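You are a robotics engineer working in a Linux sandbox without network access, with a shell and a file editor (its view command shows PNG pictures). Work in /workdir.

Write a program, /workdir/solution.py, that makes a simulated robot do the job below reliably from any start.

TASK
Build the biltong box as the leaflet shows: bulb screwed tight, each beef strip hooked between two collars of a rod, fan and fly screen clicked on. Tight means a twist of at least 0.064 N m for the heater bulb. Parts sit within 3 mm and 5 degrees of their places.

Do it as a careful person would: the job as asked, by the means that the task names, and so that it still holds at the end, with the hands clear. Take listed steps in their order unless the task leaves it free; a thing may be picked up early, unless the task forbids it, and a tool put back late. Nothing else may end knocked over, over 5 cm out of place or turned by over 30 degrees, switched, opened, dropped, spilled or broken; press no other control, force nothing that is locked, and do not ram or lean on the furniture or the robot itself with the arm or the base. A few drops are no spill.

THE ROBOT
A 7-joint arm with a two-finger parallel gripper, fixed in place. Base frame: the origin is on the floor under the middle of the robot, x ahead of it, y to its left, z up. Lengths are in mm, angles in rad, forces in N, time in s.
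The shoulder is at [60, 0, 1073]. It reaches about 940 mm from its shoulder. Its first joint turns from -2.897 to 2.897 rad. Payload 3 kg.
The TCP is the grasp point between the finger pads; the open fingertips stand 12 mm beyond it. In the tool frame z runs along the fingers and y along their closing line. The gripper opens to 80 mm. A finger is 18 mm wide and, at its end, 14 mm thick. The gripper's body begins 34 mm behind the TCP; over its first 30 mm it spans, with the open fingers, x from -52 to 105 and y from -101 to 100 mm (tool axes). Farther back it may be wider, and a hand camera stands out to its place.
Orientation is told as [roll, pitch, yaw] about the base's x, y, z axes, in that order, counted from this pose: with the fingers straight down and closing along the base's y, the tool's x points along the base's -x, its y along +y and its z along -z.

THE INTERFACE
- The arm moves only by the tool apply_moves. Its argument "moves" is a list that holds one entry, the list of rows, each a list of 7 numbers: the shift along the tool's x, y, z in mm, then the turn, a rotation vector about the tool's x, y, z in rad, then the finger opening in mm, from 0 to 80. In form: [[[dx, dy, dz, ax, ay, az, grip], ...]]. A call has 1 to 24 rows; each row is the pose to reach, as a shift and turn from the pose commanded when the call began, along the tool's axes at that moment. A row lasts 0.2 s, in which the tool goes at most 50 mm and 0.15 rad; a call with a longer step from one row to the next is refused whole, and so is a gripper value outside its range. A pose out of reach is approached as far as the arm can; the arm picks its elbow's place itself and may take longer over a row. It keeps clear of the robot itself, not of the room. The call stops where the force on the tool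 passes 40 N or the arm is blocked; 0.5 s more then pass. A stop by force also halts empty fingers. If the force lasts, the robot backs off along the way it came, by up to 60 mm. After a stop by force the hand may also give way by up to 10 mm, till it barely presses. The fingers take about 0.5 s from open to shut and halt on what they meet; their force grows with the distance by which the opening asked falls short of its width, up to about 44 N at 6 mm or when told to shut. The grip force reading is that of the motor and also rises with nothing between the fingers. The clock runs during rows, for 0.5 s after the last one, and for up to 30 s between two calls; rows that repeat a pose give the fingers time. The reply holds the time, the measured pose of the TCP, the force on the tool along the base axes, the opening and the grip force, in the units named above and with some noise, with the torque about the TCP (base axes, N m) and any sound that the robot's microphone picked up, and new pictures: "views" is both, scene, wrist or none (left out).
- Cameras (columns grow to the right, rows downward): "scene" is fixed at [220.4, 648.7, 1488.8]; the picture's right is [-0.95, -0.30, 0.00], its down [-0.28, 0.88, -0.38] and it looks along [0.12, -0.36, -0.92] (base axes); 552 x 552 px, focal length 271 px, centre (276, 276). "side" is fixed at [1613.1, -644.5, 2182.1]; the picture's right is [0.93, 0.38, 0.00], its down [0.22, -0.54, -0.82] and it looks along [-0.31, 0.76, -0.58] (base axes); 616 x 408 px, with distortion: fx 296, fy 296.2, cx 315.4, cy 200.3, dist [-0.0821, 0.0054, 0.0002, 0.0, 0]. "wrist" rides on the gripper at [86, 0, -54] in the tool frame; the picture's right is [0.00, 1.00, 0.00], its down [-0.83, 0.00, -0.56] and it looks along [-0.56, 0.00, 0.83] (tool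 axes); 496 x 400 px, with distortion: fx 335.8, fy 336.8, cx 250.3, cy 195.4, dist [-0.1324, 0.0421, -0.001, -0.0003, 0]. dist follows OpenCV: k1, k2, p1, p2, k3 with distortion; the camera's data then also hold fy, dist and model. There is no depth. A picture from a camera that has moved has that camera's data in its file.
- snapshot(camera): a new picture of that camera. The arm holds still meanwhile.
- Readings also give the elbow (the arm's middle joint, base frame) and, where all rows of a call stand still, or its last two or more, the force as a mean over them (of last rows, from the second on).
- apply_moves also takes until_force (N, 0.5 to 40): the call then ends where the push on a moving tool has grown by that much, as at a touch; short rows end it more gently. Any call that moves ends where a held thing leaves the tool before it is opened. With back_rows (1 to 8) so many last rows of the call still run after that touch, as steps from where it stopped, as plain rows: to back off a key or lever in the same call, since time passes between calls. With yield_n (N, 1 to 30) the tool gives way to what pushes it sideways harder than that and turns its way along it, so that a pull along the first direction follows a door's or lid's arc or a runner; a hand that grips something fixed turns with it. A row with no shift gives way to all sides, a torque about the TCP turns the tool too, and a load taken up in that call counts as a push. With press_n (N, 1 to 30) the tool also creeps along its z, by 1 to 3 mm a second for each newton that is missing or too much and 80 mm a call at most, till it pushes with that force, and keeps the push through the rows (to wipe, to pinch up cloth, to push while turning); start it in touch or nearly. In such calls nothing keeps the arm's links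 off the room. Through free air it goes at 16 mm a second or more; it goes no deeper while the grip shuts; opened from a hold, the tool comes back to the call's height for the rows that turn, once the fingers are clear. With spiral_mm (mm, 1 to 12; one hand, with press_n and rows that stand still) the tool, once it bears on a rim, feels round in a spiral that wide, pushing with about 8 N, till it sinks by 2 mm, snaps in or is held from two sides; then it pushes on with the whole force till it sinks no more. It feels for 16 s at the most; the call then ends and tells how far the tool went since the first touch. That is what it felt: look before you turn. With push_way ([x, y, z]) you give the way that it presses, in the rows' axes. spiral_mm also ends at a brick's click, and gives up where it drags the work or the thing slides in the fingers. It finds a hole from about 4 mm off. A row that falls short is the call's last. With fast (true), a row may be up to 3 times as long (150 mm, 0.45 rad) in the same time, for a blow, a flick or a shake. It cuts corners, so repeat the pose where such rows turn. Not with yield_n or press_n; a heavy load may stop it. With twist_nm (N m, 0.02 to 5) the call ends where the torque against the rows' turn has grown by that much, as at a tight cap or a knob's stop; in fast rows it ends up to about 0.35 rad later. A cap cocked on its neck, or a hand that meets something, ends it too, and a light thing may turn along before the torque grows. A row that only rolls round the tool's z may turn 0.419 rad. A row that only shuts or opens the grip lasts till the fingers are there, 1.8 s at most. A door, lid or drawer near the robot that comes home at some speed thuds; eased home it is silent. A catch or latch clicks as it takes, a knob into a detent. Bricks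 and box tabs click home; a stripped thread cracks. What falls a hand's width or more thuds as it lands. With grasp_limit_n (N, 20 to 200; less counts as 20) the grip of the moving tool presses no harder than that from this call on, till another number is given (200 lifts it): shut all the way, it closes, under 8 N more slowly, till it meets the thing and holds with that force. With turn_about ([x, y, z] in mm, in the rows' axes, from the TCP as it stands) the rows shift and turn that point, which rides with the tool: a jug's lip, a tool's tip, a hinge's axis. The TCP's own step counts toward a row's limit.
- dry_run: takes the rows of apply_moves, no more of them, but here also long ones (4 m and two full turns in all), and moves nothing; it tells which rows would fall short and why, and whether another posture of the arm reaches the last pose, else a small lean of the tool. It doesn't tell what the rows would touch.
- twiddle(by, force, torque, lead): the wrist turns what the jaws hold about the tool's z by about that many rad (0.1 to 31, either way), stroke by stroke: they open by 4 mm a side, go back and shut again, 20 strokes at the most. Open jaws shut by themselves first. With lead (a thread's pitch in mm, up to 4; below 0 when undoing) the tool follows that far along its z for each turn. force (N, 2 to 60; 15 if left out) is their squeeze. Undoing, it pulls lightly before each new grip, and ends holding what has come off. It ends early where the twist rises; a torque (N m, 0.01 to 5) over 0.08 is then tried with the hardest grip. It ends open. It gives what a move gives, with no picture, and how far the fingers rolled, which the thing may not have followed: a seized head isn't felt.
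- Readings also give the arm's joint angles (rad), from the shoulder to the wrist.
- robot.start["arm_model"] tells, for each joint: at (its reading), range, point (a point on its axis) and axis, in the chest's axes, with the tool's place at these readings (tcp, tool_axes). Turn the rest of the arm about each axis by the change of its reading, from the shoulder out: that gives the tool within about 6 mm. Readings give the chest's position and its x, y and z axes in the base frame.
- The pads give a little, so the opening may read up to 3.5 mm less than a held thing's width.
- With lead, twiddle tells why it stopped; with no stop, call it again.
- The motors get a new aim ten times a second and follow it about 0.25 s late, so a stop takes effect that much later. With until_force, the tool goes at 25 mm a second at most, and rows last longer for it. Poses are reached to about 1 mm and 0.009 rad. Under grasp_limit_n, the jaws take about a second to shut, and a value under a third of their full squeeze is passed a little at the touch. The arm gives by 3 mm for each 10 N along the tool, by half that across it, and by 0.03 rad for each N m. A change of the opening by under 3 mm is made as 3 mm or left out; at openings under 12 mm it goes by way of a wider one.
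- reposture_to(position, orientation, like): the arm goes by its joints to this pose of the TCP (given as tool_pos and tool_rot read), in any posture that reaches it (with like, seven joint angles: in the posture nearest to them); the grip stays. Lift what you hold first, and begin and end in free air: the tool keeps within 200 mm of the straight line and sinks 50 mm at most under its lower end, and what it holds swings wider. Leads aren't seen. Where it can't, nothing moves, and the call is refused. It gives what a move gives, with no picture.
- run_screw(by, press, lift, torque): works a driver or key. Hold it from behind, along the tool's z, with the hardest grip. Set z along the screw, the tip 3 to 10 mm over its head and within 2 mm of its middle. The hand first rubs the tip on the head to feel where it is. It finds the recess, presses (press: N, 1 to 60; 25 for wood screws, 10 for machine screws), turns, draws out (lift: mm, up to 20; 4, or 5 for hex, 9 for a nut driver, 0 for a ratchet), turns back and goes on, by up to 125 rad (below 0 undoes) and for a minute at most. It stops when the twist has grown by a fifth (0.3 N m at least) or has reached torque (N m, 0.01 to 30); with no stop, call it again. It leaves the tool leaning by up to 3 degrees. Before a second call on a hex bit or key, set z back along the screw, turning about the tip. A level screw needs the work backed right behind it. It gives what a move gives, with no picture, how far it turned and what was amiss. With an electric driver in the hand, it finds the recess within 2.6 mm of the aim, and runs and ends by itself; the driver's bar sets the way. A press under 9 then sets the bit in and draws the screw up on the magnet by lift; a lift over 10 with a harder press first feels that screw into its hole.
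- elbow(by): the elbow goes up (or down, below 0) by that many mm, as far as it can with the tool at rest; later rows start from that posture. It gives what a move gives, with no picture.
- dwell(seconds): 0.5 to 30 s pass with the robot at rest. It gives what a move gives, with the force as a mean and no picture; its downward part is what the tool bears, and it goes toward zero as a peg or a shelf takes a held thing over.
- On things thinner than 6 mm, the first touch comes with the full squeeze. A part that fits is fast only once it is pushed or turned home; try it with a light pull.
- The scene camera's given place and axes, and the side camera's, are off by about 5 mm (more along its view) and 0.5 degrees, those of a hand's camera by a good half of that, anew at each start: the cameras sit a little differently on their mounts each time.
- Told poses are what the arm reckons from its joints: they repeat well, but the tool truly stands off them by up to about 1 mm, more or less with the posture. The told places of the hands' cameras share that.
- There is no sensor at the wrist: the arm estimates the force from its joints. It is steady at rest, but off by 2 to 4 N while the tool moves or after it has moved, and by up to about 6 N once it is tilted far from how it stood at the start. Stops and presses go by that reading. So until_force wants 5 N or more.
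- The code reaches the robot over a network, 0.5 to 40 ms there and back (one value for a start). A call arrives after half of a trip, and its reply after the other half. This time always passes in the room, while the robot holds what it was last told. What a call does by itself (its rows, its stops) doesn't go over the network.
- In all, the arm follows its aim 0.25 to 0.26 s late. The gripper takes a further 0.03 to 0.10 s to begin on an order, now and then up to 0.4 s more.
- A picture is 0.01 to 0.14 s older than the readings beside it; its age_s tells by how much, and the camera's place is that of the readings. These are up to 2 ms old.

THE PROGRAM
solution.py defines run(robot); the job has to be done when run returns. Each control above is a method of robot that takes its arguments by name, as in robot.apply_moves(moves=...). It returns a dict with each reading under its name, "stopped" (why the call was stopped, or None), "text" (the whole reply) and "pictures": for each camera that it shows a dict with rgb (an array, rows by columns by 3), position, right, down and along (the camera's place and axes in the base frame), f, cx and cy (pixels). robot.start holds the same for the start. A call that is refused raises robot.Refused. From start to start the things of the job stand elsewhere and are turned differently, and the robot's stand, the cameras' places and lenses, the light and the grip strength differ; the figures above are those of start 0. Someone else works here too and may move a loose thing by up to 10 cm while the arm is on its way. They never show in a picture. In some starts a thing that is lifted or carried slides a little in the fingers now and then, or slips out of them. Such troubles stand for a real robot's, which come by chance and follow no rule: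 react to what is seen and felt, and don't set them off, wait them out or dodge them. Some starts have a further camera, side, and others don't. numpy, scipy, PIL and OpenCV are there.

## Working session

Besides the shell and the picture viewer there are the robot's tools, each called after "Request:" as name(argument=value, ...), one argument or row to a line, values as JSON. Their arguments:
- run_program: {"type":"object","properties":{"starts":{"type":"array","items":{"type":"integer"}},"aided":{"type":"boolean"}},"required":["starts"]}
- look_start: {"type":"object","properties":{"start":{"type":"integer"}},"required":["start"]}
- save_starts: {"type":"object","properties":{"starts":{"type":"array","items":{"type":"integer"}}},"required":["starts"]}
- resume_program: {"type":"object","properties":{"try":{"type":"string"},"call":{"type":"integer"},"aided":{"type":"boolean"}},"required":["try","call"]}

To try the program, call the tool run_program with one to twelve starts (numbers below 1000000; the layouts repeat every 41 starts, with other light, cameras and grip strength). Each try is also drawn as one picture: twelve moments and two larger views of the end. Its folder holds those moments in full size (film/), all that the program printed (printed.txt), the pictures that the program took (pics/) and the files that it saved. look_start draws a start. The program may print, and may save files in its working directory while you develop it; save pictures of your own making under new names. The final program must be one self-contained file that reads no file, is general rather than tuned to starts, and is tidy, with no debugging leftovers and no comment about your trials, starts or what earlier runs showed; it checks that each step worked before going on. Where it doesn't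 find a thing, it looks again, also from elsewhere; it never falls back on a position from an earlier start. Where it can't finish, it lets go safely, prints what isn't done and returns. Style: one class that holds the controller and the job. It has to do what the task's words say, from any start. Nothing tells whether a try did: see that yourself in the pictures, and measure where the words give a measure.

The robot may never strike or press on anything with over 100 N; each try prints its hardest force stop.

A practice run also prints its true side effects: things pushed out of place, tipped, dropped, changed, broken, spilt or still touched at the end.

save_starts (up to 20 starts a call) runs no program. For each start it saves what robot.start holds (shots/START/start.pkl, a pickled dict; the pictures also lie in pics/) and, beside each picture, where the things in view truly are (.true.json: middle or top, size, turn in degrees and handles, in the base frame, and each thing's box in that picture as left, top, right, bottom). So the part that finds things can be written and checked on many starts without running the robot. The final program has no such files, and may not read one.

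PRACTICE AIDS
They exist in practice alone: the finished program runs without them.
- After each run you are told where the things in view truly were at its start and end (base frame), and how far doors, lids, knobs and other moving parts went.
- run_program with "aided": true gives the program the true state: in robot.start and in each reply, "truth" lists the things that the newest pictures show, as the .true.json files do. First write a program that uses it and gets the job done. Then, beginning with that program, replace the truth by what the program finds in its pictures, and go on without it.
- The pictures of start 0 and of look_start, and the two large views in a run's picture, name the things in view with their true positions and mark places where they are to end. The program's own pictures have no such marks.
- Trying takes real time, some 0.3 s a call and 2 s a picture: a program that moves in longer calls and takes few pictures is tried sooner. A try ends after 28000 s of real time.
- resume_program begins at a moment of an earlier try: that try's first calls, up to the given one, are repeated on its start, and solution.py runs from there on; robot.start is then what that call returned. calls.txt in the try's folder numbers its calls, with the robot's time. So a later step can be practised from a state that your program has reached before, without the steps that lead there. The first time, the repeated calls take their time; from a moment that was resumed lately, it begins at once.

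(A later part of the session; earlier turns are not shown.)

```bash
cd /workdir; cat src/00_head.py src/10_geom.py src/20_models.py
```

```text
"""Builds the biltong box as its leaflet shows.

Every thing is found by matching a model of its edges to pictures of the wrist camera, which is
calibrated on the box frame first. Lengths are in mm, angles in rad; poses are 4 x 4 matrices.
"""
import contextlib
import itertools
import re
from functools import partial

import cv2
import numpy as np
from scipy.spatial.transform import Rotation

X, Y, Z = np.eye(3)
DEG = np.pi / 180
FINGERS_DOWN = np.diag([-1.0, 1.0, -1.0])

# The hand camera in the tool frame; the rows are the picture's right, down and along.
CAMERA_AT = np.array([86.5, 0.0, -54.0])
CAMERA_AXES = np.array([[0.0, 1.0, 0.0], [-0.8271, 0.0, -0.5621], [-0.5621, 0.0, 0.8271]])

# The arm: TCP to the wrist along the tool and across it, and the longest stretch from the shoulder.
WRIST_BACK, WRIST_ASIDE, STRETCH = 207.0, 88.0, 714.0
# The variances with which it reaches a place and an orientation.
SCATTER = np.diag(np.repeat([0.5, 0.005], 3) ** 2)

# Weights of red, green and blue in which a thing stands out from what lies round it.
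BRIGHT, WHITE, WOOD = (0.3, 0.6, 0.1), (0.0, 0.3, 0.7), (0.7, 0.6, -0.3)
TEAL, SLATE = (-1.0, 0.7, 0.3), (-0.5, 0.0, 1.5)

ROD_HEIGHT = 17.6


class Trouble(Exception):
    """A step did not work out."""


def unit(v):
    return v / np.maximum(np.linalg.norm(v, axis=-1, keepdims=True), 1e-9)


def wrap(angle, period=2 * np.pi):
    return (angle + period / 2) % period - period / 2


def pose(at=(0, 0, 0), turn=(0, 0, 0)):
    """The pose with this place and this rotation vector or matrix."""
    result = np.eye(4)
    result[:3, :3] = turn if np.ndim(turn) == 2 else cv2.Rodrigues(np.array(turn, float))[0]
    result[:3, 3] = at
    return result


def shift(x=0.0, y=0.0, z=0.0):
    return pose((x, y, z))


def spin(axis, angle, about=(0, 0, 0)):
    """A turn about the line through a point."""
    return pose(about) @ pose(turn=np.multiply(axis, angle)) @ pose(np.negative(about))


def hand(at, yaw=0.0):
    """The tool pose with the fingers straight down; the camera looks along yaw."""
    return pose(at, Z * yaw) @ pose(turn=FINGERS_DOWN)


def inverse(p):
    return np.linalg.inv(p)


def carry(p, points):
    return np.asarray(points, float) @ p[:3, :3].T + p[:3, 3]


def rotvec(p):
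    return Rotation.from_matrix(p[:3, :3]).as_rotvec()


def yaw_of(p):
    return np.arctan2(p[1, 0], p[0, 0])


def apart(a, b):
    """The level distance between two poses."""
    return np.linalg.norm(a[:2, 3] - b[:2, 3])


def between(a, b, share):
    step = inverse(a) @ b
    return a @ pose(step[:3, 3] * share, rotvec(step) * share)


def edge(a, b, out, face, sign=0, rim=False, step=5.0, radius=0.0):
    """Samples of a straight edge of a face: place, outward direction, face normal, radius, sign, rim.

    The sign is 1 where the face is brighter than what lies beyond the edge and -1 where it is darker.
    A rim counts only where it is the thing's outline.
    """
    a, b = np.array(a, float), np.array(b, float)
    count = max(2, int(round(np.linalg.norm(b - a) / step)))
    places = a + np.outer((np.arange(count) + 0.5) / count, b - a)
    return np.c_[places, np.tile(np.r_[out, face, radius, sign, rim], (count, 1))]


def block(low, high, sign=0, step=5.0):
    """The outline of a box."""
    middle, half = np.add(low, high) / 2, np.subtract(high, low) / 2
    edges = []
    for (face, out, along), s, t in itertools.product(itertools.permutations((X, Y, Z)), (1, -1), (1, -1)):
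        centre = middle + half * (s * face + t * out)
        edges.append(edge(centre - half * along, centre + half * along, t * out, s * face, sign, True, step))
    return np.vstack(edges)


def ring(centre, radius, sign=0, hole=False, rim=False, face=Z, step=2.5):
    """The outer edge of a disc, or the edge of a hole."""
    count = max(10, int(2 * np.pi * radius / step))
    angles = np.arange(count) * 2 * np.pi / count
    out = np.outer(np.cos(angles), Y) + np.outer(np.sin(angles), np.cross(face, Y))
    return np.c_[np.add(centre, radius * out), -out if hole else out,
                 np.tile(np.r_[face, 0.0, sign, rim], (count, 1))]


def barrel(a, b, radius, sign=0, step=3.0):
    """The two sides that a cylinder shows from wherever it is seen."""
    axis = unit(np.subtract(b, a))
    return np.vstack([edge(a, b, axis, 0 * Z, sign, False, step, side * radius) for side in (1, -1)])


def cylinder(a, b, radius, sign=0):
    """The outline of a cylinder along x or z."""
    axis = unit(np.subtract(b, a))
    ends = np.vstack([ring(b, radius, sign, rim=True, face=axis), ring(a, radius, sign, rim=True, face=-axis)])
    return np.vstack([barrel(a, b, radius, sign), ends, ends[:, [0, 1, 2, 6, 7, 8, 3, 4, 5, 9, 10, 11]]])


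def moved(p, samples):
    turn = p[:3, :3].T
    return np.c_[carry(p, samples[:, :3]), samples[:, 3:6] @ turn, samples[:, 6:9] @ turn, samples[:, 9:]]


def mirrored(*edges, axes=(0, 1)):
    samples = np.vstack(edges)
    for axis in axes:
        samples = np.vstack([samples, moved(np.diag(1.0 - 2 * np.eye(4)[axis]), samples)])
    return samples


def plan_view(samples):
    """The samples of known sign that outline a thing from above."""
    samples = samples.copy()
    lying = (samples[:, 9] != 0) & (samples[:, 5] == 0)
    samples[lying, 3:6] = np.cross(samples[lying, 3:6], Z) * np.sign(samples[lying, 9:10])
    samples[lying, :3] += samples[lying, 3:6] * np.abs(samples[lying, 9:10])
    return samples[(lying | (samples[:, 8] > 0.999)) & (samples[:, 10] != 0)]


def model(*edges, colour=BRIGHT, period=np.pi, solids=()):
    """A thing's edges, those to search by, the turn after which it looks the same, and the boxes that hide edges."""
    edges = np.vstack(edges)
    return dict(edges=edges, key=plan_view(edges), colour=np.array(colour, np.float32), period=period,
                solids=np.array(solids, float).reshape(-1, 2, 3))



def only(samples, test):
    return samples[test(*samples[:, :3].T)]


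def frame_model():
    post = [only(block((88, 58, 24), (110, 80, 224), 1, 8),
                 lambda x, y, z: (z > 25) & ((z < 223) | (x > 109) | (y > 79)))]
    for s in (1, -1):
        x, y = 99 + 2.4 * s, 69 + 2.4 * s
        post += [edge((x, 58, 34), (x, 58, 224), -s * X, -Y, 1, step=12),
                 edge((88, y, 34), (88, y, 224), -s * Y, -X, 1, step=12),
                 edge((x, 59, 224), (x, 64, 224), -s * X, Z, 1, step=2),
                 edge((89, y, 224), (94, y, 224), -s * Y, Z, 1, step=2)]
    base = only(block((-110, -80, 4), (110, 80, 24), 1), lambda x, y, z: (z < 24) | (abs(x) < 87) | (abs(y) < 57))
    posts = [np.sort([(88 * s, 58 * t, 0), (110 * s, 80 * t, 224)], axis=0) for s in (1, -1) for t in (1, -1)]
    return model(mirrored(*post), base, ring((0, 0, 40), 13.2, 1, rim=True), ring((0, 0, 40), 7, 1, hole=True),
                 solids=posts)


def bulb_model():
    lower = ring((0, 0, 27.2), 12.5, 1, rim=True, face=-Z)
    return model(barrel((0, 0, 30), (0, 0, 44), 13.1, 1), ring((0, 0, 46.9), 12.4, 1, rim=True), lower,
                 lower[:, [0, 1, 2, 6, 7, 8, 3, 4, 5, 9, 10, 11]], colour=WHITE, period=0)


def plate_model():
    holes = mirrored(ring((68, 40, 3), 3.7, 1, hole=True))
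    return model(block((-83, -53, 0), (83, 53, 3), 1), holes, colour=WHITE,
                 solids=[(-3.3, -21, 3), (3.3, 21, 19)])


def rod_model():
    def part(start, end, radius, sign):
        return (barrel if sign > 0 else cylinder)((start, 0, ROD_HEIGHT), (end, 0, ROD_HEIGHT), radius, sign)

    return model(mirrored(part(0, 15, 5.85, 1), part(17, 31, 3.9, 1), part(38, 47, 3.9, 1), part(54, 101, 3.9, 1),
                          part(33, 35.7, 6.7, -1), part(49, 51.7, 6.7, -1), part(103.5, 111, 6.7, -1), axes=(0,)))


def lid_model():
    return model(block((-110, -80, 8), (110, 80, 18), 1), ring((0, 0, 28), 28.3, -1, rim=True),
                 ring((0, 0, 18), 28.3, -1), solids=[(-18, -18, 18), (18, 18, 28)])


def hook_model():
    profile = np.array([(0, y, z) for y, z in ((-8.6, 127), (-8.6, 121.3), (-5.6, 121.3), (-5.6, 125.7), (0, 129.7),
                                               (5.6, 125.7), (5.6, 110), (-1.5, 102), (-1.5, 97), (1.5, 97),
                                               (1.5, 99.5), (8.8, 108.5), (8.8, 127))])
    sides = []
    for (a, b), face in itertools.product(zip(profile, profile[1:]), (X, -X)):
        out = unit(np.cross(b - a, X))
        sides += [edge(a + 3 * face, b + 3 * face, out, face, 1, True, 1.5),
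                  edge(a + 3 * face, b + 3 * face, face, out, 1, True, 1.5)]
    return model(block((-3, -7, 132.7), (3, 7, 148), 1, 2), *sides, colour=WHITE, period=2 * np.pi,
                 solids=[(-3, -7, 130), (3, 7, 148), (-3, 5.6, 108), (3, 8.8, 130)])


def top_face(low, high, sign=1, step=5.0):
    edges = block(low, high, sign, step)
    edges[:, 11] = 0
    return edges[edges[:, 8] == 1]


def stand_model():
    upright = only(block((111, -11.7, 12), (120, 11.7, 132.6), 1), lambda x, y, z: (z > 40) & (z < 132))
    return model(top_face((-120, -39.5, 0), (120, 39.5, 12)), barrel((-110, 0, 125), (110, 0, 125), 4, 0, 8),
                 mirrored(upright, top_face((111, -11.7, 0), (120, 11.7, 132.6), step=2), axes=(0,)), colour=WOOD,
                 solids=[(111, -11.7, 12), (120, 11.7, 132.6), (-120, -11.7, 12), (-111, 11.7, 132.6)])


def panel_model(kind):
    if kind == "end":
        teeth = [block((start, -2, 211), (end, 2, 212), 1, 3) for start, end in ((7, 29), (43, 64.5))]
        sides = [edge((x, y, 176), (x, y, 207), way * X, y / 2 * Y, 0, True, 4)
                 for x, way in ((4.5, -1), (31.5, 1), (40.5, -1)) for y in (2, -2)]
        outline = only(block((-64.5, -2, 12), (64.5, 2, 212)), lambda x, y, z: (z > 50) & (z < 211))
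        return model(mirrored(only(np.vstack(teeth), lambda x, y, z: z == 212), *sides, axes=(0,)), outline)
    outline = only(block((-94.5, -2, 12), (94.5, 2, 212), 1), lambda x, y, z: (z > 20) & ((z < 205) | (abs(x) < 89)))
    return model(outline, colour=WHITE)


def rack_model(panels):
    """The rack with these panels in it."""
    bars = [((-50, y + start, 10), (50, y + end, 41)) for y in (-60, -20, 20, 60) for start, end in ((-12, -2.6), (2.6, 12))]
    key = np.vstack([top_face((-75, -85, 0), (75, 85, 10.4)), *(top_face(*bar) for bar in bars)])
    edges, solids = [key], bars
    for kind, slot, _ in panels:
        edges.append(moved(shift(y=slot) @ spin(X, 0.014), panel_model(kind)["edges"]))
        if kind != "clear":
            solids.append(carry(shift(y=slot), BULK[kind][0]) - [0 * Z, 36 * Z * (kind == "end")])
            key = only(key, lambda x, y, z: (y < slot + 50 * (z < 12)) | (z > 50))
        if kind == "white":
            sides = [edge((94.5, slot - 2, z), (94.5, slot - 1, z), X, Z, 1, step=0.2) for z in (110, 145, 180, 205)]
            key = np.vstack([key, mirrored(*sides, edge((0, slot, 212), (90, slot, 212), Y, Z, 1), axes=(0,))])
    return dict(model(*edges, period=2 * np.pi, solids=solids), key=key)


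def rack_bulk(panels):
    boxes = [((-75, -85, 0), (75, 85, 12)), ((-50, -72, 0), (50, 72, 41))]
    return boxes + [carry(shift(y=slot), BULK[kind][0]) + [-6 * Y, 6 * Y] for kind, slot, _ in panels]


SHAPES = dict(
    frame=frame_model(), bulb=bulb_model(), plate=plate_model(), rod=rod_model(), lid=lid_model(),
    hook=hook_model(), stand=stand_model(), end=panel_model("end"), white=panel_model("white"),
    clear=panel_model("clear"),
    fan=model(cylinder(0 * Z, 29.5 * Z, 24.1, 1), ring(29.5 * Z, 20.9, 1, hole=True), colour=SLATE, period=0),
    screen=model(cylinder(0 * Z, 13 * Z, 27.2, 1), colour=TEAL, period=0))

# The share of a thing's edges that must be seen for it to count as found.
ENOUGH = dict(frame=0.55, bulb=0.75, plate=0.65, rod=0.65, lid=0.6, hook=0.6, stand=0.45, end=0.55, white=0.55,
              clear=0.4, fan=0.6, screen=0.68, rack=0.35)

# The share that must be seen once it is built in.
SEATED = dict(bulb=0.6, plate=0.55, end=0.4, white=0.45, clear=0.4, rod=0.5, hook=0.35, lid=0.45, fan=0.5, screen=0.5)

# The room that things take up, as boxes (low corner, high corner) in their own frames.
BULK = dict(
    frame=[((-110, -83, 0), (110, 80, 24)), *SHAPES["frame"]["solids"]],
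    stand=[((-120, -40, 0), (120, 40, 12)), ((-120, -13, 0), (120, 13, 148))],
    cradle=[((-111, -50, 0), (111, 50, 25))], holder=[((-22, -22, 0), (22, 22, 17))],
    bulb=[((-13, -13, 0), (13, 13, 48))], plate=[((-83, -53, 0), (83, 53, 3)), ((-4, -21, 0), (4, 21, 19))],
    lid=[((-110, -80, 0), (110, 80, 18)), ((-28, -28, 0), (28, 28, 28))],
    fan=[((-24, -24, 0), (24, 24, 30))], screen=[((-27, -27, 0), (27, 27, 13))],
    end=[((-64.5, -2, 12), (64.5, 2, 212))], white=[((-94.5, -2, 12), (94.5, 2, 212))],
    clear=[((-94.5, -2, 12), (94.5, 2, 212))], rod=[((-111, -7, 11), (111, 7, 24))],
    hook=[((-3, -10, 100), (3, 10, 148)), ((-13, -6, 28), (13, 6, 105))])

# The things that the camera sees well enough in the fingers to tell whether they have slid.
WATCHED = ("bulb", "plate", "rod", "hook", "lid", "fan", "screen")


def skin(low, high, step=14.0):
    """Points all over the surface of a box."""
    axes = [np.linspace(a, b, int((b - a) / step) + 2) for a, b in zip(low, high)]
    grid = np.stack(np.meshgrid(*axes), axis=-1).reshape(-1, 3)
    return grid[np.any((grid == low) | (grid == high), axis=1)]


# The hand without its fingers in the tool frame, and the wrist's housing with its axis along z.
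HAND = np.vstack([skin((-20, -102, -64), (20, 102, -34)), skin((-32, -102, -126), (32, 102, -64)),
                  skin((-53, -35, -160), (-32, 35, -58)), skin((32, -46, -160), (46, 46, -90)),
                  skin((46, -46, -100), (108, 46, -44)), skin((46, -30, -160), (90, 30, -100))])
HOUSING = np.vstack([ring(along * Z, 50 if along < 120 else 38, step=14)[:, :3] for along in range(-56, 131, 15)])

# The height from which a thing is let down to its seat, where that is far.
ENTRIES = dict(end=205, white=205, clear=205, hook=130)
HOLDERS = dict(bulb="holder", rod="cradle", hook="stand", end="rack", white="rack", clear="rack")

# Each panel's kind, its slot in the rack and its side of the frame; where the rods and the strips go.
PANELS = [("end", -60, pose((99, 0, 12), Z * np.pi / 2)), ("end", -20, pose((-99, 0, 12), Z * np.pi / 2)),
          ("white", 60, shift(0, 69, 12)), ("clear", 20, shift(0, -69, 12))]
NEAR_SLOT = -60
ROD_SEATS = [shift(0, y, 191.7 - ROD_HEIGHT) for y in (36, 0, -36)]
STRIP_SEATS = [pose((x, y, 66.6), Z * np.pi) for y in (36, 0, -36) for x in (42.3, -42.3)]
PLATE_SEAT = shift(z=74.5)
VENT_HEIGHTS = dict(fan=18.0, screen=38.0)
BULB_SEATS = [pose(27.7 * Z, Z * side * np.pi / 2) for side in (1, -1)]

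# The way by which a hook comes off its bar, in its own frame.
UNHOOK = [shift(z=11.5), shift(y=15, z=11.5), shift(y=15, z=30)]


def either_way(seat):
    return [seat, seat @ spin(Z, np.pi)]


def round_grasps(height, most_lean=24):
    return [(0.6 * abs(lean), hand((height + 0.08 * abs(lean)) * Z, yaw * DEG) @ spin(Y, lean * DEG))
            for yaw in range(0, 360, 20) for lean in range(-most_lean, most_lean + 1, 8)]


def panel_grasps(kind):
    """Grasps along a panel's top edge, upright or leaning along it, with their costs."""
    offsets = (0, 18, 52) if kind == "end" else (0, 35, 66, 82)
    return [(0.08 * offset + 0.5 * lean, pose((side * offset, 0, 203), Y * side * lean * DEG) @ hand(0 * Z, yaw))
            for offset, lean, side, yaw in itertools.product(offsets, range(0, 49, 8), (1, -1), (0, np.pi))
            if (side > 0 or offset or lean) and (lean <= 32 or offset == offsets[-1])]


GRASPS = dict(
    bulb=round_grasps(47), lid=round_grasps(31.5, 0), fan=round_grasps(25), screen=round_grasps(14),
    end=panel_grasps("end"), white=panel_grasps("white"), clear=panel_grasps("clear"),
    plate=[(0.4 * abs(lean) + 0.3 * abs(offset), hand((0, offset, 17.5 + 0.08 * abs(lean)), yaw) @ spin(Y, lean * DEG))
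           for offset in (0, 10, -10) for lean in range(-32, 33, 8) for yaw in (np.pi / 2, -np.pi / 2)],
    rod=[(0.3 * abs(roll) + 0.2 * abs(offset) + 0.6 * abs(lean),
          pose((offset, 0, ROD_HEIGHT), X * roll * DEG) @ hand(5 * Z, yaw) @ spin(Y, lean * DEG))
         for offset, lean, roll, yaw in itertools.product((0, 42, -42), range(-24, 25, 12), range(-24, 25, 6), (0, np.pi))
         if roll ** 2 + lean ** 2 < 750],
    hook=[(0.6 * abs(lean), hand((147 + 0.06 * abs(lean)) * Z, yaw) @ spin(Y, lean * DEG))
          for yaw in (0, np.pi) for lean in range(-24, 25, 8)])

# The opening with which the fingers come to a thing, and the thing's least and greatest width.
JAWS = dict(bulb=(44, 26, 26), plate=(22, 8, 8), end=(18, 6, 4), white=(18, 6, 4), clear=(18, 6, 4),
            rod=(20, 7.8, 13.4), hook=(24, 14, 14), lid=(72, 56.6, 56.6), fan=(66, 48.2, 48.2), screen=(72, 53.6, 53.6))

# The squeeze for things that the hardest grip would spoil.
SQUEEZES = dict(bulb=20, hook=25)

# The strain at a thing's seat beyond which it is rather put down and taken anew.
REGRASP = 22.0
```

```bash
cd /workdir; cat src/30_arm.py src/40_eye.py
```

```text
class BiltongBox:
    """The controller and the job."""

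    def __init__(self, robot):
        self.robot = robot
        self.reply = robot.start
        self.grip = 80.0
        self.resync()
        arm, chest = robot.start["arm_model"], np.array(robot.start["chest position"])
        self.joint_zero, self.joint_range = np.array(arm["at"]), np.array(arm["range"])
        self.joint_points, self.joint_axes = arm["point"] + chest, unit(np.array(arm["axis"]))
        self.tool_zero = pose(arm["tcp"] + chest, np.transpose(arm["tool_axes"]))
        self.shoulder = self.joint_points[1]
        self.table = 740.0
        self.camera_fix = np.zeros(6)
        self.ceiling = 250.0
        self.place, self.shapes, self.bulk = {}, dict(SHAPES), dict(BULK)
        self.panels = list(PANELS)
        self.stock_rack(self.panels)
        self.load, self.held = None, np.eye(4)
        self.origin = self.goal = None
        self.spare_rods, self.home = [], {}
        self.snaps = 0

    # ------------------------------------------------------------------ the arm

    @property
    def tool(self):
        turn = Rotation.from_euler("xyz", self.reply["tool_rot"]).as_matrix()
        return pose(self.reply["tool_pos"], turn @ FINGERS_DOWN)

    @property
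    def force(self):
        return np.array(self.reply["contact_force"])

    def azimuth(self, point):
        return np.arctan2(*(point[:3] - self.shoulder)[1::-1])

    def stretch(self, tools):
        """How far the wrist is from the shoulder at these tool poses."""
        tools = np.asarray(tools)
        along = tools[..., :3, 2]
        wrist = tools[..., :3, 3] - WRIST_BACK * along - self.shoulder
        height = np.sum(wrist * along, axis=-1)
        return np.hypot(height, np.sqrt(np.sum(wrist ** 2, axis=-1) - height ** 2) - WRIST_ASIDE)

    def twist(self, tool):
        """The hand's turn from the arm's plane, and its lean as a rotation vector."""
        axis = np.cross(-Z, tool[:3, 2])
        lean = unit(axis) * np.arctan2(np.linalg.norm(axis), -tool[2, 2])
        upright = pose(turn=-lean) @ tool @ pose(turn=FINGERS_DOWN)
        return wrap(yaw_of(upright) - self.azimuth(tool[:3, 3]) - 45 * DEG) + 45 * DEG, lean

    def links(self, joints):
        """A point on each joint's axis, the axes and the tool's pose at these joint angles."""
        chain, points, axes = np.eye(4), [], []
        for point, axis, angle in zip(self.joint_points, self.joint_axes, joints - self.joint_zero):
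            points.append(carry(chain, point))
            axes.append(chain[:3, :3] @ axis)
            chain = chain @ spin(axis, angle, point)
        return np.array(points), np.array(axes), chain @ self.tool_zero

    def joints_for(self, tool, joints=None):
        """Joint angles that reach a pose, near the given ones or else with the elbow up; or None."""
        if joints is None:
            joints = [self.azimuth(tool[:3, 3]), 0.3, 0.0, 1.6, 0.0, 1.2, -self.twist(tool)[0]]
        low, high = self.joint_range[:, 0] + 0.12, self.joint_range[:, 1] - 0.12
        low[3] = 0.55
        for _ in range(60):
            points, axes, now = self.links(np.array(joints))
            miss = np.r_[tool[:3, 3] - now[:3, 3], 200 * rotvec(tool @ inverse(now))]
            if np.linalg.norm(miss) < 0.5:
                return np.array(joints)
            slope = np.c_[np.cross(axes, now[:3, 3] - points), 200 * axes].T
            change = slope.T @ np.linalg.solve(slope @ slope.T + 50 * np.eye(6), miss)
            joints = np.clip(joints + change * min(1.0, 0.3 / np.abs(change).max()), low, high)
        return None

    def reaches(self, *tools):
        return all(self.stretch(t) <= STRETCH and abs(self.azimuth(t[:3, 3])) < 100 * DEG
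                   and self.joints_for(t) is not None for t in tools)

    def line(self, start, end, step=45.0, turn=0.13):
        way = inverse(start) @ end
        count = int(max(np.linalg.norm(way[:3, 3]) / step, np.linalg.norm(rotvec(way)) / turn)) + 1
        return [between(start, end, (i + 1) / count) for i in range(count)]

    def resync(self):
        """Takes the measured pose for the commanded one."""
        self.aim, self.doubt = self.tool, 4 * SCATTER

    def track(self, aim):
        """Follows the commanded pose, which the arm does not tell, with a Kalman filter on the measured one."""
        lever = np.eye(6)
        lever[:3, 3:] = np.cross(np.eye(3), (aim - self.aim)[:3, 3]).T
        self.aim, self.doubt = aim, lever @ self.doubt @ lever.T + SCATTER * np.repeat([0.1, 0.005], 3)
        if np.linalg.norm(self.force) < 5 and not self.reply["stopped"]:
            gain = self.doubt @ np.linalg.inv(self.doubt + SCATTER)
            change = gain @ np.r_[(self.tool - aim)[:3, 3], rotvec(self.tool @ inverse(aim))]
            self.aim = pose(change[:3]) @ spin(change[3:], 1.0, aim[:3, 3]) @ aim
            self.doubt = self.doubt - gain @ self.doubt

    def move(self, *tools, step=45.0, **options):
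        """Goes in straight lines through these poses. False if the arm stopped before the last."""
        path = [self.aim]
        for tool in tools:
            path += self.line(path[-1], tool, step)
        for first in range(1, len(path), 21):
            batch = [self.aim] + self.line(self.aim, path[first], 49.0, 0.145) + path[first + 1:first + 21]
            steps = [inverse(self.aim) @ tool for tool in batch[1:]]
            rows = [[*map(float, np.r_[s[:3, 3], rotvec(s)]), float(self.grip)] for s in steps]
            self.reply = self.robot.apply_moves(moves=[rows], **options)
            self.note_reply()
            self.snaps += bool(re.search(r"heard:.*(snap|click)", self.reply["text"]))
            if self.load and ("left the tool" in (self.reply["stopped"] or "")
                              or self.reply["opening"] < JAWS[self.load][1] - 4):
                self.resync()
                raise Trouble(f"the {self.unload()} slipped out of the fingers")
            touch = re.search(r"row (\d+): the force on the tool changed", self.reply["stopped"] or "")
            if touch:
                start, end = batch[int(touch[1]) - 1:int(touch[1]) + 1]
                way = (end - start)[:3, 3]
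                self.track(between(start, end, np.clip((self.tool - start)[:3, 3] @ way / (way @ way + 1e-6), -1, 2)))
                return False
            miss = inverse(self.tool) @ batch[-1]
            give = 6 + 0.4 * np.linalg.norm(self.force)
            if self.reply["stopped"] or np.linalg.norm(miss[:3, 3]) > give or np.linalg.norm(rotvec(miss)) > 0.1:
                self.resync()
                return False
            self.track(batch[-1])
        return True

    def go(self, *tools, **options):
        if not self.move(*tools, **options):
            raise Trouble(f"the arm was held up: {self.reply['stopped'] or 'it fell short'}")

    def feel(self, tool, force=10.0, step=10.0):
        """Goes slowly to a pose. False if it touched something on the way."""
        return self.move(tool, step=step, until_force=force)

    def jaws(self, opening, **options):
        """Opens or shuts the fingers and tells the opening reached."""
        self.grip = opening
        self.move(self.aim, self.aim, **options)
        return self.reply["opening"]

    def arc(self, start, end):
        """Poses from one to the other round the robot's stand, the hand turning as its joint allows."""
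        ends = []
        for tool in (start, end):
            twist, lean = self.twist(tool)
            ends.append(np.r_[np.linalg.norm(tool[:2, 3] - self.shoulder[:2]), self.azimuth(tool[:3, 3]),
                              tool[2, 3], twist, lean])
        way = ends[1] - ends[0]
        length = np.linalg.norm([way[0], way[1] * max(ends[0][0], ends[1][0]), way[2]])
        count = int(max(length / 45, (abs(way[1] + way[3]) + np.linalg.norm(way[4:])) / 0.13)) + 1
        path = []
        for share in (np.arange(count) + 1) / count:
            radius, azimuth, height, twist, *lean = ends[0] + way * share
            at = [*(self.shoulder[:2] + radius * np.array([np.cos(azimuth), np.sin(azimuth)])), height]
            path.append(pose(at, lean) @ hand(0 * Z, azimuth + twist))
        return path

    def within_reach(self, tool):
        """The pose, drawn toward the robot as far as the arm needs."""
        inward = unit((self.shoulder - tool[:3, 3]) * [1, 1, 0])
        for _ in range(200):
            if self.stretch(tool) <= STRETCH:
                break
            tool = pose(2 * inward) @ tool
        return tool

    def raised(self, tool):
        """The pose, lifted till the hand and its load are above everything on the table."""
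        points = [HAND[::5], [(0, -54, 12), (0, 54, 12)]]
        points += [carry(self.held, skin(*box, 500)) for box in self.bulk.get(self.load, [])]
        lowest = carry(tool, np.vstack(points))[:, 2].min()
        return self.within_reach(shift(z=max(0.0, self.table + self.ceiling - lowest)) @ tool)

    def right_elbow(self):
        """Brings the elbow back over the line from shoulder to wrist if it has swung aside."""
        wrist = self.links(np.array(self.reply["joint angles"]))[0][5]
        if abs((self.reply["elbow"] - self.shoulder) @ unit(np.cross(Z, wrist - self.shoulder))) > 25:
            azimuth = self.azimuth(wrist)
            self.travel(hand(self.polar(azimuth, 600, 400), azimuth))
            self.trace("ELBOW", self.reply["joint angles"])
            with contextlib.suppress(self.robot.Refused):
                self.reply = self.robot.reposture_to(position=self.reply["tool_pos"], orientation=self.reply["tool_rot"],
                                                     like=self.joints_for(self.aim).tolist())
            self.resync()

    def travel(self, tool):
        """Rises till it is clear of everything, crosses over and comes down."""
        up, over = self.raised(self.aim), self.raised(tool)
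        path = self.line(self.aim, up) + [self.raised(p) for p in self.arc(up, over)] + self.line(over, tool)
        self.go(*map(self.within_reach, path[:-1]), tool)
    # ------------------------------------------------------------------ the camera

    def picture(self):
        """Takes a picture with the hand camera; the fingers and what they hold are masked out."""
        self.move(self.aim, self.aim)
        view = self.view_of(self.robot.snapshot(camera="wrist")["pictures"]["wrist"], self.reply["opening"])
        if self.load in WATCHED:
            self.measure_load(view)
        for low, high in self.bulk.get(self.load, []):
            self.blind(view, carry(view["tool"] @ self.held, skin(np.subtract(low, 1.5), np.add(high, 1.5), 25)))
        return view

    def measure_load(self, view):
        """Notes how far the held thing has slid down in the fingers."""
        shape = dict(self.shapes[self.load], edges=self.shapes[self.load]["edges"] * (np.arange(12) != 10))
        drops = np.arange(-4.0, 8.1, 1.0)
        shares = np.array([self.fit(shape, view["tool"] @ shift(z=drop) @ self.held, [view], (0.3, 0.5, 0.3, 0, 0.006, 0),
                                    3, pivot=inverse(self.held))[1] for drop in drops])
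        best = int(np.argmax(shares))
        self.trace("held", self.load, shares[3:6].max(), shares[best], drops[best], 0.0)
        if abs(drops[best]) > 2.5 and shares[best] > max(0.4, shares[np.abs(drops) < 1.5].max() + 0.1):
            self.held = shift(z=drops[shares > shares[best] - 0.03].mean()) @ self.held

    def view_of(self, shot, opening):
        left, _, right = np.linalg.svd(np.array([shot["right"], shot["down"], shot["along"]]).T)
        view = dict(rgb=shot["rgb"].astype(np.float32), told=pose(shot["position"], left @ right),
                    focal=np.array([shot["f"], shot.get("fy", shot["f"])]),
                    centre=np.array([shot["cx"], shot["cy"]]), dist=np.array(shot.get("dist", np.zeros(5))))
        view["tool"] = view["told"] @ inverse(pose(CAMERA_AT, CAMERA_AXES.T))
        view["free"] = np.ones(view["rgb"].shape[:2], np.uint8)
        for side in (1, -1):
            corners = [(x, side * (opening / 2 + y), z) for x in (-13, 13)
                       for y, z in ((-3, 15), (17, 15), (-3, -16), (34, -16))]
            self.blind(view, carry(view["tool"], corners))
        return view

    def blind(self, view, corners):
        """Marks what a convex body with these corners hides in a picture."""
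        pixels = self.project(view, corners, np.zeros(6), everywhere=True)
        cv2.fillConvexPoly(view["free"], cv2.convexHull(np.clip(pixels, -3000, 3000).astype(np.int32)), 0)

    def eye(self, view, fix=None):
        fix = self.camera_fix if fix is None else fix
        return view["told"] @ pose(fix[:3], fix[3:] / 300)

    def project(self, view, points, fix=None, everywhere=False):
        """The pixels of these points; those far outside the picture come out as NaN."""
        local = carry(inverse(self.eye(view, fix)), points)
        flat = local[..., :2] / np.maximum(local[..., 2:], 1.0)
        square = np.sum(flat ** 2, axis=-1, keepdims=True)
        if not everywhere:
            flat = np.where(square < 1.4, flat, np.nan)
        k1, k2, p1, p2 = view["dist"][:4]
        square = np.minimum(square, 1.4)
        x, y = flat[..., :1], flat[..., 1:]
        skew = np.concatenate([2 * p1 * x * y + p2 * (square + 2 * x * x),
                               2 * p2 * x * y + p1 * (square + 2 * y * y)], axis=-1)
        return (flat * (1 + k1 * square + k2 * square ** 2) + skew) * view["focal"] + view["centre"]

    def sample(self, image, pixels, mode=cv2.INTER_LINEAR):
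        grid = np.nan_to_num(pixels, nan=-9.0).astype(np.float32)
        flat = grid if grid.ndim == 3 else grid.reshape(1, -1, 2)
        values = cv2.remap(image, flat, None, mode, borderMode=cv2.BORDER_CONSTANT, borderValue=0)
        return values.reshape(grid.shape[:-1] + image.shape[2:])

    def viewpoint(self, target, distance, heading, slope):
        """A reachable tool pose from which the camera looks at a point, down by about that slope."""
        level = np.array([np.cos(heading), np.sin(heading), 0.0])
        at = target - distance * (np.cos(slope) * level - np.sin(slope) * Z)
        radial = unit((target - self.shoulder) * [1, 1, 0])
        sense = -1.0 if np.linalg.norm(target[:2] - self.shoulder[:2]) > 480 else 1.0
        past = spin(X, -20 * DEG * (self.load == "plate"))
        for _ in range(40):
            along = unit(target - at)
            down = unit(np.cross(along, np.cross(Z, level)))
            tool = pose(at, np.c_[np.cross(down, along), down, along]) @ past @ inverse(pose(CAMERA_AT, CAMERA_AXES.T))
            if self.raised(tool)[2, 3] > tool[2, 3]:
                at = at + 10 * Z
            elif self.reaches(tool):
                return tool
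            else:
                at = at + 12 * sense * radial
        return None

    def look(self, target, distance, heading, slope=60 * DEG):
        """A list with one picture of a point, or an empty one if no such view can be reached."""
        tool = self.viewpoint(np.array(target, float), distance, heading, slope)
        if tool is None:
            return []
        self.travel(tool)
        return [self.picture()]

    # ------------------------------------------------------------------ matching models to pictures

    def visible_edges(self, shape, where, view):
        """The model's samples that a picture shows: places and outward steps in its frame, and signs."""
        edges = shape["edges"]
        eye = carry(inverse(where), self.eye(view)[:3, 3])
        points, out, faces, radius, signs = edges[:, :3], edges[:, 3:6], edges[:, 6:9], edges[:, 9:10], edges[:, 10]
        sight = unit(eye - points)
        aside = unit(np.cross(out, sight))
        along = np.where(radius != 0, out, np.cross(faces, out))
        out = np.where(radius != 0, aside * np.sign(radius), out)
        points = points + aside * radius
        seen = (radius[:, 0] != 0) | (np.sum(faces * sight, axis=1) > 0.08)
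        seen &= (edges[:, 11] == 0) | (np.sum(out * sight, axis=1) < 0.02)
        seen &= np.abs(np.sum(along * sight, axis=1)) < 0.97
        with np.errstate(divide="ignore", invalid="ignore"):
            for low, high in shape["solids"]:
                near, far = (low + 0.3 - points) / sight, (high - 0.3 - points) / sight
                enter, leave = np.minimum(near, far).max(axis=1), np.maximum(near, far).min(axis=1)
                seen &= ~((enter < leave) & (leave > 0))
        pixels = self.project(view, carry(where, points))
        size = np.array(view["free"].shape[::-1])
        seen &= np.all((pixels > 4) & (pixels < size - 5), axis=1)
        seen &= self.sample(view["free"], pixels, cv2.INTER_NEAREST) > 0
        return points[seen], out[seen], along[seen], signs[seen]

    def match_edges(self, shape, where, view, reach):
        """For each visible sample the nearest clear edge in the picture, within reach pixels."""
        points, out, along, signs = self.visible_edges(shape, where, view)
        if len(points) == 0:
            return None
        pixels, ahead, beyond = (self.project(view, carry(where, points + d)) for d in (0, 0.1 * along, 0.1 * out))
        tangent = unit(ahead - pixels)
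        normal = tangent[:, ::-1] * [1, -1]
        normal *= np.sign(np.sum(normal * (beyond - pixels), axis=1, keepdims=True))
        offsets = np.arange(-np.ceil(reach) - 1.5, np.ceil(reach) + 1.6, 0.5)
        line = pixels[:, None] + offsets[:, None] * normal[:, None]
        profile = sum(self.sample(view["rgb"], line + s * tangent[:, None], cv2.INTER_CUBIC) for s in (-1, 0, 1)) / 3
        level = (profile[:, :-3] + profile[:, 3:]).mean(axis=2) / 2
        drop = (profile[:, :-3] + profile[:, 1:-2] - profile[:, 2:-1] - profile[:, 3:]) / 2
        offsets = offsets[:-3] + 0.75
        strength = np.where(signs[:, None] == 0, np.sqrt(np.mean(drop ** 2, axis=2)),
                            signs[:, None] * (drop @ shape["colour"]))
        before, peak, after = strength[:, :-2], strength[:, 1:-1], strength[:, 2:]
        contrast = peak / (level[:, 1:-1] + 40)
        worth = np.where((peak >= before) & (peak > after) & (contrast > 0.045), np.sqrt(np.abs(contrast)), 0)
        worth = worth * np.exp(-0.5 * (offsets[1:-1] / reach) ** 2)
        rows, best = np.arange(len(points)), worth.argmax(axis=1)
        before, peak, after = before[rows, best], peak[rows, best], after[rows, best]
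        offset = offsets[1:-1][best] + 0.25 * (before - after) / np.minimum(before - 2 * peak + after, -1e-6)
        weight = np.where(worth[rows, best] > 0, np.minimum(contrast[rows, best] / 0.2, 1.0), 0.0)
        offset = np.where(weight > 0, offset, 0.0)
        scale = view["focal"][0] / np.linalg.norm(carry(where, points) - view["told"][:3, 3], axis=1)
        return dict(view=view, points=points, normal=normal, weight=weight, slack=np.maximum(0.9, 0.7 * scale),
                    goal=np.sum(pixels * normal, axis=1) + offset)

    def fit(self, shape, where, views, free=(30, 30, 0.5, 0, 0, 0.5), reach=6.0, calibrate=False, pivot=np.eye(4)):
        """Moves a model onto its edges in the pictures.

        free tells how far it may be expected to shift along and turn about the axes of the pivot,
        a frame of its own.
        Returns its pose and the share of its visible edges that were found.
        """
        spread = np.r_[free, np.array([2.0, 2.0, 3.0, 2.0, 2.0, 2.0]) * calibrate]
        active = np.flatnonzero(spread)
        state = np.zeros(12)

        def posed(s):
            return where @ pivot @ pose(s[:3], s[3:6]) @ inverse(pivot)

        def misses(s, matches):
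            p, fix = posed(s), self.camera_fix + s[6:]
            return np.nan_to_num(np.concatenate([
                np.sum(self.project(m["view"], carry(p, m["points"]), fix) * m["normal"], axis=1) - m["goal"]
                for m in matches]), nan=99.0)

        for width in np.r_[np.geomspace(reach, 1.5, 5), 1.5]:
            matches = [m for m in (self.match_edges(shape, posed(state), view, width) for view in views) if m]
            if not matches:
                return where, 0.0
            trust = np.concatenate([m["weight"] for m in matches])
            for _ in range(2):
                miss = misses(state, matches)
                slope = np.array([(misses(state + 1e-3 * spread * np.eye(12)[i], matches) - miss) / 1e-3
                                  for i in active]).T
                weight = trust / (1 + (miss / (0.35 * width)) ** 2) ** 2
                prior = np.r_[state[:6], self.camera_fix][active] / spread[active]
                state[active] -= spread[active] * np.linalg.solve(
                    slope.T * weight @ slope + np.eye(len(active)), slope.T @ (weight * miss) + prior)
                self.camera_fix = self.camera_fix + state[6:]
                state[6:] = 0
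        found = (np.abs(misses(state, matches)) < np.concatenate([m["slack"] for m in matches])) & (trust > 0)
        return posed(state), found.sum() / max(len(found), min(120, 0.2 * len(shape["edges"])))

    def candidates(self, shape, views, centre, radius, cell):
        """The poses round a point, and at its height, at which the model's key edges match best."""
        edges = shape["key"]
        border = int(np.abs(np.hypot(edges[:, 0], edges[:, 1])).max() / cell) + 2
        size = 2 * int(radius / cell) + 1
        axis = (np.arange(size + 2 * border) - size // 2 - border) * cell
        floor = np.stack(np.meshgrid(axis + centre[0], axis + centre[1], [centre[2]]), axis=-1)[:, :, 0]
        layers = []
        for height in np.unique(edges[:, 2]):
            field, cover = np.zeros(floor.shape[:2] + (2,), np.float32), np.zeros(floor.shape[:2], np.float32)
            for view in views:
                pixels = self.project(view, floor + height * Z)
                seen = cv2.erode(self.sample(view["free"], pixels, cv2.INTER_NEAREST), np.ones((5, 5), np.uint8))
                flat = cv2.GaussianBlur(self.sample(view["rgb"] @ shape["colour"], pixels), (0, 0), 0.6)
                rise = np.dstack([cv2.Sobel(flat, cv2.CV_32F, 1, 0), cv2.Sobel(flat, cv2.CV_32F, 0, 1)])
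                field += rise * (seen / (np.linalg.norm(rise, axis=2) + 60))[..., None]
                cover += seen
            field = cv2.GaussianBlur(field / (cover + 0.3)[..., None], (0, 0), 0.7)
            layer = edges[edges[:, 2] == height]
            layers.append((field[..., 0].copy(), field[..., 1].copy(), layer[::len(edges) // 150 + 1]))
        best, best_yaw = np.full((size, size), -np.inf, np.float32), np.zeros((size, size))
        for angle in np.arange(0, shape["period"] + 1e-6, 1.5 / border):
            turn, score = pose(turn=Z * angle), np.zeros((size, size), np.float32)
            for rise_x, rise_y, layer in layers:
                cells = np.round(carry(turn, layer[:, :3])[:, :2] / cell).astype(int) + border
                for (i, j), (u, v, _) in zip(cells, -layer[:, 10:11] * carry(turn, layer[:, 3:6])):
                    score = cv2.scaleAdd(rise_x[j:j + size, i:i + size], u, score)
                    score = cv2.scaleAdd(rise_y[j:j + size, i:i + size], v, score)
            best_yaw[score > best] = angle
            best = np.maximum(best, score)
        found = []
        for _ in range(8):
            j, i = np.unravel_index(best.argmax(), best.shape)
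            found.append(pose(floor[j + border, i + border], Z * best_yaw[j, i]))
            cv2.circle(best, (int(i), int(j)), 5, -1e9, -1)
        return found
```

```bash
cd /workdir; cat src/45_room.py src/50_find.py
```

```text
    # ------------------------------------------------------------------ keeping clear

    def gap(self, points, without=()):
        """How near these points come to the things on the table, up to 30 mm."""
        least, points = 30.0, points[points[:, 2] < self.table + self.ceiling + 10]
        for name in self.place.keys() - set(without):
            boxes, local = np.array(self.bulk[name]), (points - self.place[name][:3, 3]) @ self.place[name][:3, :3]
            for axis in range(3):
                low, high = boxes[:, 0, axis].min() - 30, boxes[:, 1, axis].max() + 30
                local = local[(local[:, axis] > low) & (local[:, axis] < high)]
            if len(local):
                beyond = np.maximum(boxes[:, :1] - local, local - boxes[:, 1:])
                gaps = np.linalg.norm(np.maximum(beyond, 0), axis=2) + np.minimum(beyond.max(axis=2), 0)
                least = min(least, gaps.min())
        return least

    def clearance(self, tool, opening, without=()):
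        """How far the hand and the wrist stay from other things at a pose."""
        fingers = [(x, side * (opening / 2 + y), z) for x in (-9.5, 9.5) for side in (1, -1)
                   for y, z in ((0, 12), (14, 12), (15, 0), (16, -10), (20, -17), (24, -24), (28, -30))]
        body = carry(tool, HAND)
        room = min(self.gap(body), body[:, 2].min() - self.table, self.gap(carry(tool, fingers), without))
        if room < 0 or carry(tool, -WRIST_BACK * Z)[2] - 160 * np.hypot(*tool[:2, 2]) > self.table + 310:
            return room
        joints = self.joints_for(tool)
        if joints is None:
            return -np.inf
        points, axes, _ = self.links(joints)
        housing = carry(pose(points[5], np.c_[axes[4], np.cross(axes[5], axes[4]), axes[5]]), HOUSING)
        outer = housing[::3][(housing[::3] - points[5]) @ axes[5] > 40]
        return min(room, self.gap(np.vstack([housing, outer - 40 * axes[4], outer - 80 * axes[4]])) - 5)

    def strain(self, tool, opening, without=(), rise=0.0):
        """How cramped and twisted the arm is at a pose; inf where it won't do or can't rise from there."""
        if self.stretch([tool, shift(z=rise) @ tool]).max() > STRETCH:
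            return np.inf
        twist = self.twist(tool)[0]
        room = self.clearance(tool, opening, without) if -2.25 < twist < 3.82 else 0.0
        if room <= 1:
            return np.inf
        return max(0.0, 20 - room) ** 2 / 12 + 1.5 * abs(twist) + 12 * (not -1.9 < twist < 3.4)

    def cheapest(self, options, strain):
        """Of the (cost, pose) options the one with the least sum of cost and strain, and that sum."""
        least, best = np.inf, None
        for cost, option in sorted(options, key=lambda pair: pair[0]):
            if cost < least and cost + (extra := strain(option)) < least:
                least, best = cost + extra, option
        return least, best

    def best_grasp(self, name, where, grasps, opening, without=()):
        return self.cheapest(grasps, lambda g: self.strain(where @ g, opening, (name, HOLDERS.get(name), *without), 33))

    def best_seat(self, name, seats, grasp, opening):
        frame = self.place["frame"]
        return self.cheapest([(0.0, seat) for seat in seats],
                             lambda seat: self.strain(frame @ seat @ grasp, opening, (), ENTRIES.get(name, 0)))

    def seated(self, name, seats, opening):
        """A thing's grasps, with the strain at its seat added to their costs."""
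        return [(cost + self.best_seat(name, seats, grasp, opening)[0], grasp) for cost, grasp in GRASPS[name]]

    def choose(self, name, where, grasps, opening, without=()):
        cost, grasp = self.best_grasp(name, where, grasps, opening, without)
        if grasp is None:
            raise Trouble(f"there is no room to take hold of the {name}")
        self.trace("chose", name, cost, grasp)
        return grasp

    def footprint(self, name, *poses):
        """Points on the foot of a thing at these poses."""
        foot = np.vstack([skin(low, np.minimum(high, [np.inf, np.inf, 30])) for low, high in self.bulk[name]])
        return np.vstack([carry(where, foot) for where in poses])

    def plan_shove(self, name, trouble, through=(), turns=range(-24, 25, 4)):
        """The least trouble that a thing gives near its first place, and its pose for that; None if it may stay."""
        start, foot, without = self.place[name], self.footprint(name, np.eye(4)), (name, "rod", *through)
        if name not in self.home or apart(self.home[name], start) > 55:
            self.home[name] = start
        margin = min(4.0, self.gap(carry(start, foot), without)) - 0.1

        def farthest(where):
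            return np.linalg.norm(carry(where, foot)[:, :2] - self.shoulder[:2], axis=1).max()

        def cost(goal):
            self.place[name] = goal
            way = (carry(between(start, goal, share), foot) for share in (1.0, 0.6, 0.3))
            if goal is not start and (farthest(goal) > farthest(self.home[name]) + 15
                                      or any(self.gap(points, without) < margin for points in way)):
                return np.inf
            return trouble(goal)

        options, steps = [(0.0, start)], np.linspace(-42, 42, 9 if name in ("frame", "rack") else 5)
        for x, y, turn in itertools.product(steps, steps, turns):
            goal = self.home[name] @ pose((x, y, 0), Z * turn * DEG)
            if np.hypot(x, y) <= 42:
                options.append((12 + 0.3 * apart(goal, start) + 0.4 * abs(yaw_of(inverse(start) @ goal)) / DEG, goal))
        least, best = self.cheapest(options, cost)
        self.place[name] = start
        self.trace("shove", name, least, None if best is None else inverse(start) @ best)
        return least, None if best is start else best

    def drag(self, name, goal):
        """Slides a holder to a pose by the part of it that is in the fingers."""
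        handle = inverse(self.place[name]) @ self.aim
        try:
            self.move(*(where @ handle for where in self.line(self.place[name], goal, 4.0, 0.02)), until_force=25)
        finally:
            self.st("shoved")
            self.place[name] = self.aim @ inverse(handle)

    def shove(self, name, goal, part, where):
        """Slides a thing over the table to a pose, by a part that is where."""
        start, opening = self.place[name], JAWS[part][0]
        self.place[name] = goal
        grasps = [(cost + self.strain(goal @ inverse(start) @ where @ grasp, opening, (name,)), grasp)
                  for cost, grasp in GRASPS[part]]
        self.place[name] = start
        handle = where @ self.choose(part, where, grasps, opening, (name,))
        self.grip = opening
        self.travel(self.hover(handle, 135 if name == "frame" else 33))
        if self.feel(handle, 12):
            self.jaws(0, grasp_limit_n=SQUEEZES.get(part, 200))
            self.drag(name, goal)
            self.jaws(opening)
        self.go(self.within_reach(self.aim @ shift(z=-45)), step=15)


    # ------------------------------------------------------------------ finding things

    def polar(self, azimuth, radius, height=0.0):
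        return np.r_[self.shoulder[:2] + radius * np.array([np.cos(azimuth), np.sin(azimuth)]), self.table + height]

    def distance(self, where):
        return np.linalg.norm(where[:2, 3] - self.shoulder[:2])

    def refit(self, name, where, views, free=None, reach=8.0):
        """A thing's pose near where it was thought to be, and the share of its edges that were seen."""
        shape = self.shapes[name]
        found, share = self.fit(shape, where, views, free or (30, 30, 0, 0, 0, 0.5 * (shape["period"] > 0)), reach)
        if reach > 4 or share > ENOUGH[name] - 0.2: self.trace(name, share, found)
        return found, share

    def spot(self, name, views, centre, radius):
        """All poses round a point at which the pictures show a thing of this kind, the best first."""
        guesses = self.candidates(self.shapes[name], views, centre, radius, 5 if name == "frame" else 2.5)
        found = []
        for where, share in sorted((self.refit(name, g, views, reach=4) for g in guesses), key=lambda pair: -pair[1]):
            if share >= ENOUGH[name] and all(apart(where, other) > 20 for other in found):
                found.append(where)
        return found

    def find_frame(self):
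        """Sweeps the table for the frame and calibrates the camera on it. Gives the far and the close pictures."""
        first, views = self.azimuth(self.tool[:3, 3]), []
        for turn, radius in ((0, 600), (30, 600), (-30, 600), (60, 600), (-60, 600), (0, 760), (0, 430), (-95, 600)):
            azimuth = np.clip(first + turn * DEG, -85 * DEG, 85 * DEG)
            views += self.look(self.polar(azimuth, radius), 660, azimuth, 68 * DEG)
            found = self.spot("frame", views[-2:], self.polar(azimuth, radius), 480)
            if found:
                break
        else:
            raise Trouble("the frame was not found")
        where, close = found[0], []
        middle = carry(where, 112 * Z)
        for heading, distance, slope in ((0, 400, 50), (0, 360, 80), (85, 360, 72), (170, 380, 75), (-80, 360, 72),
                                         (-40, 380, 55)):
            close += self.look(middle, distance, self.azimuth(middle) + heading * DEG, slope * DEG)
        where = self.refit("frame", where, close)[0]
        for _ in range(2):
            where, share = self.fit(self.shapes["frame"], where, close, (30, 30, 0.3, 0, 0, 0.5), 5, calibrate=True)
        self.trace("calibrated", share, self.camera_fix, where)
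        if share < 0.75:
            self.camera_fix = np.zeros(6)
            raise Trouble("the camera could not be calibrated on the frame")
        self.place["frame"] = where
        return views, close

    def redness(self, where, views):
        """How clearly the pictures show the red switch where a frame with this pose would have it."""
        patch = carry(where, [(x, -83, z) for x in (64, 67, 70, 73, 76) for z in (9, 12, 15)])
        best = 0.0
        for view in views:
            if carry(inverse(where), view["told"][:3, 3])[1] < -100:
                red, green, _ = np.median(self.sample(view["rgb"], self.project(view, patch)), axis=0)
                best = max(best, (red - green) / (red + green + 30))
        return best

    def face_front(self, views):
        """Turns the frame's pose so that its -y side is the one with the switch."""
        both = either_way(self.place["frame"])
        for side in sorted(both, key=lambda p: self.redness(p, views)):
            reds = [self.redness(p, views) for p in both]
            if max(reds) > 0.55 and 0.1 < min(reds) < max(reds) - 0.2:
                break
            views = views + self.look(carry(side, (70, -83, 10)), 330, yaw_of(side) + 90 * DEG, 60 * DEG)
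        reds = [self.redness(p, views) for p in both]
        self.trace("red", np.array(reds))
        if max(reds) < max(0.4, min(reds) + 0.1):
            raise Trouble("the front of the frame was not found")
        self.place["frame"] = both[int(np.argmax(reds))]

    def overview(self, shift_by=0.0):
        """Pictures of the table round the frame."""
        frame, views = self.place["frame"], []
        for turn, farther in ((-32, -20), (-18, -110), (0, -130), (30, -40), (20, 120)):
            azimuth = min(self.azimuth(frame[:3, 3]) + (turn + shift_by) * DEG, 88 * DEG)
            views += self.look(self.polar(azimuth, self.distance(frame) + farther, 40), 470, azimuth, 66 * DEG)
        return views

    def note(self, name, found):
        """Keeps the place of a thing, and that of its holder."""
        where = found[0]
        if name in self.place and self.shapes[name]["period"] == np.pi:
            where = max(either_way(where), key=lambda p: p[:3, 0] @ self.place[name][:3, 0])
        elif name == "stand":
            where = max(either_way(where), key=lambda p: self.distance(p @ shift(x=1)))
        if name == "bulb":
            self.place["holder"] = where
        if name == "rod" and (len(found) > len(self.spare_rods) or "cradle" not in self.place):
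            cradle = self.place["cradle"] = pose(np.mean(found, axis=0)[:3, 3], where[:3, :3])
            where, *others = sorted(found, key=lambda rod: -apart(rod, self.place["frame"]))
            self.spare_rods = [inverse(cradle) @ rod for rod in others]
        self.place[name] = where

    def survey(self):
        """Finds the frame and all the parts."""
        far, close = self.find_frame()
        self.face_front(far + close)
        views = far + self.overview()
        names = ("bulb", "plate", "rack", "rod", "stand", "lid", "fan", "screen")
        for name in names:
            found = self.spot(name, views, self.place["frame"][:3, 3], 480)
            if found:
                self.note(name, found)
        for name in names:
            if name not in self.place:
                self.search(name)

    def search(self, name):
        """Looks for a thing round its last place, then all over the table."""
        last = self.place.get(name)
        heights = [self.table] + [self.table + 6.7 - ROD_HEIGHT] * (name == "rod")
        for nearby, turn in [(True, 0), (True, 50)] * (last is not None) + [(False, 0), (False, 14), (False, -14)]:
            centre = (last if nearby else self.place["frame"])[:3, 3]
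            if nearby:
                middle = centre + self.bulk[name][-1][1][2] / 2 * Z
                views = self.look(middle, 420, self.azimuth(centre) + turn * DEG, 72 * DEG)
            else:
                views = self.overview(turn)
            for height in [centre[2]] * bool(centre[2] > self.table + 5) + heights:
                found = self.spot(name, views, np.r_[centre[:2], height], 170 if nearby else 520)
                if found:
                    return self.note(name, found)
        raise Trouble(f"the {name} was not found")

    def confirm(self, name):
        """Takes a picture to check a thing's place. False if it had to be corrected by much."""
        where = self.place[name]
        seen, share = self.refit(name, where, [self.picture()])
        if share < ENOUGH[name] - 0.1 * (apart(seen, where) < 3):
            self.search(name)
            return False
        self.place[name] = seen
        return apart(seen, where) < 6

    def locate(self, name, heading, back=60.0, height=330.0):
        """Looks down on a thing with the hand upright, and gives its pose."""
        for attempt in range(4):
            self.travel(self.raised(hand(carry(self.place[name], (height + 25 * attempt) * Z), heading) @ shift(x=back)))
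            if self.confirm(name):
                return self.place[name]
        raise Trouble(f"the {name} could not be located")
```

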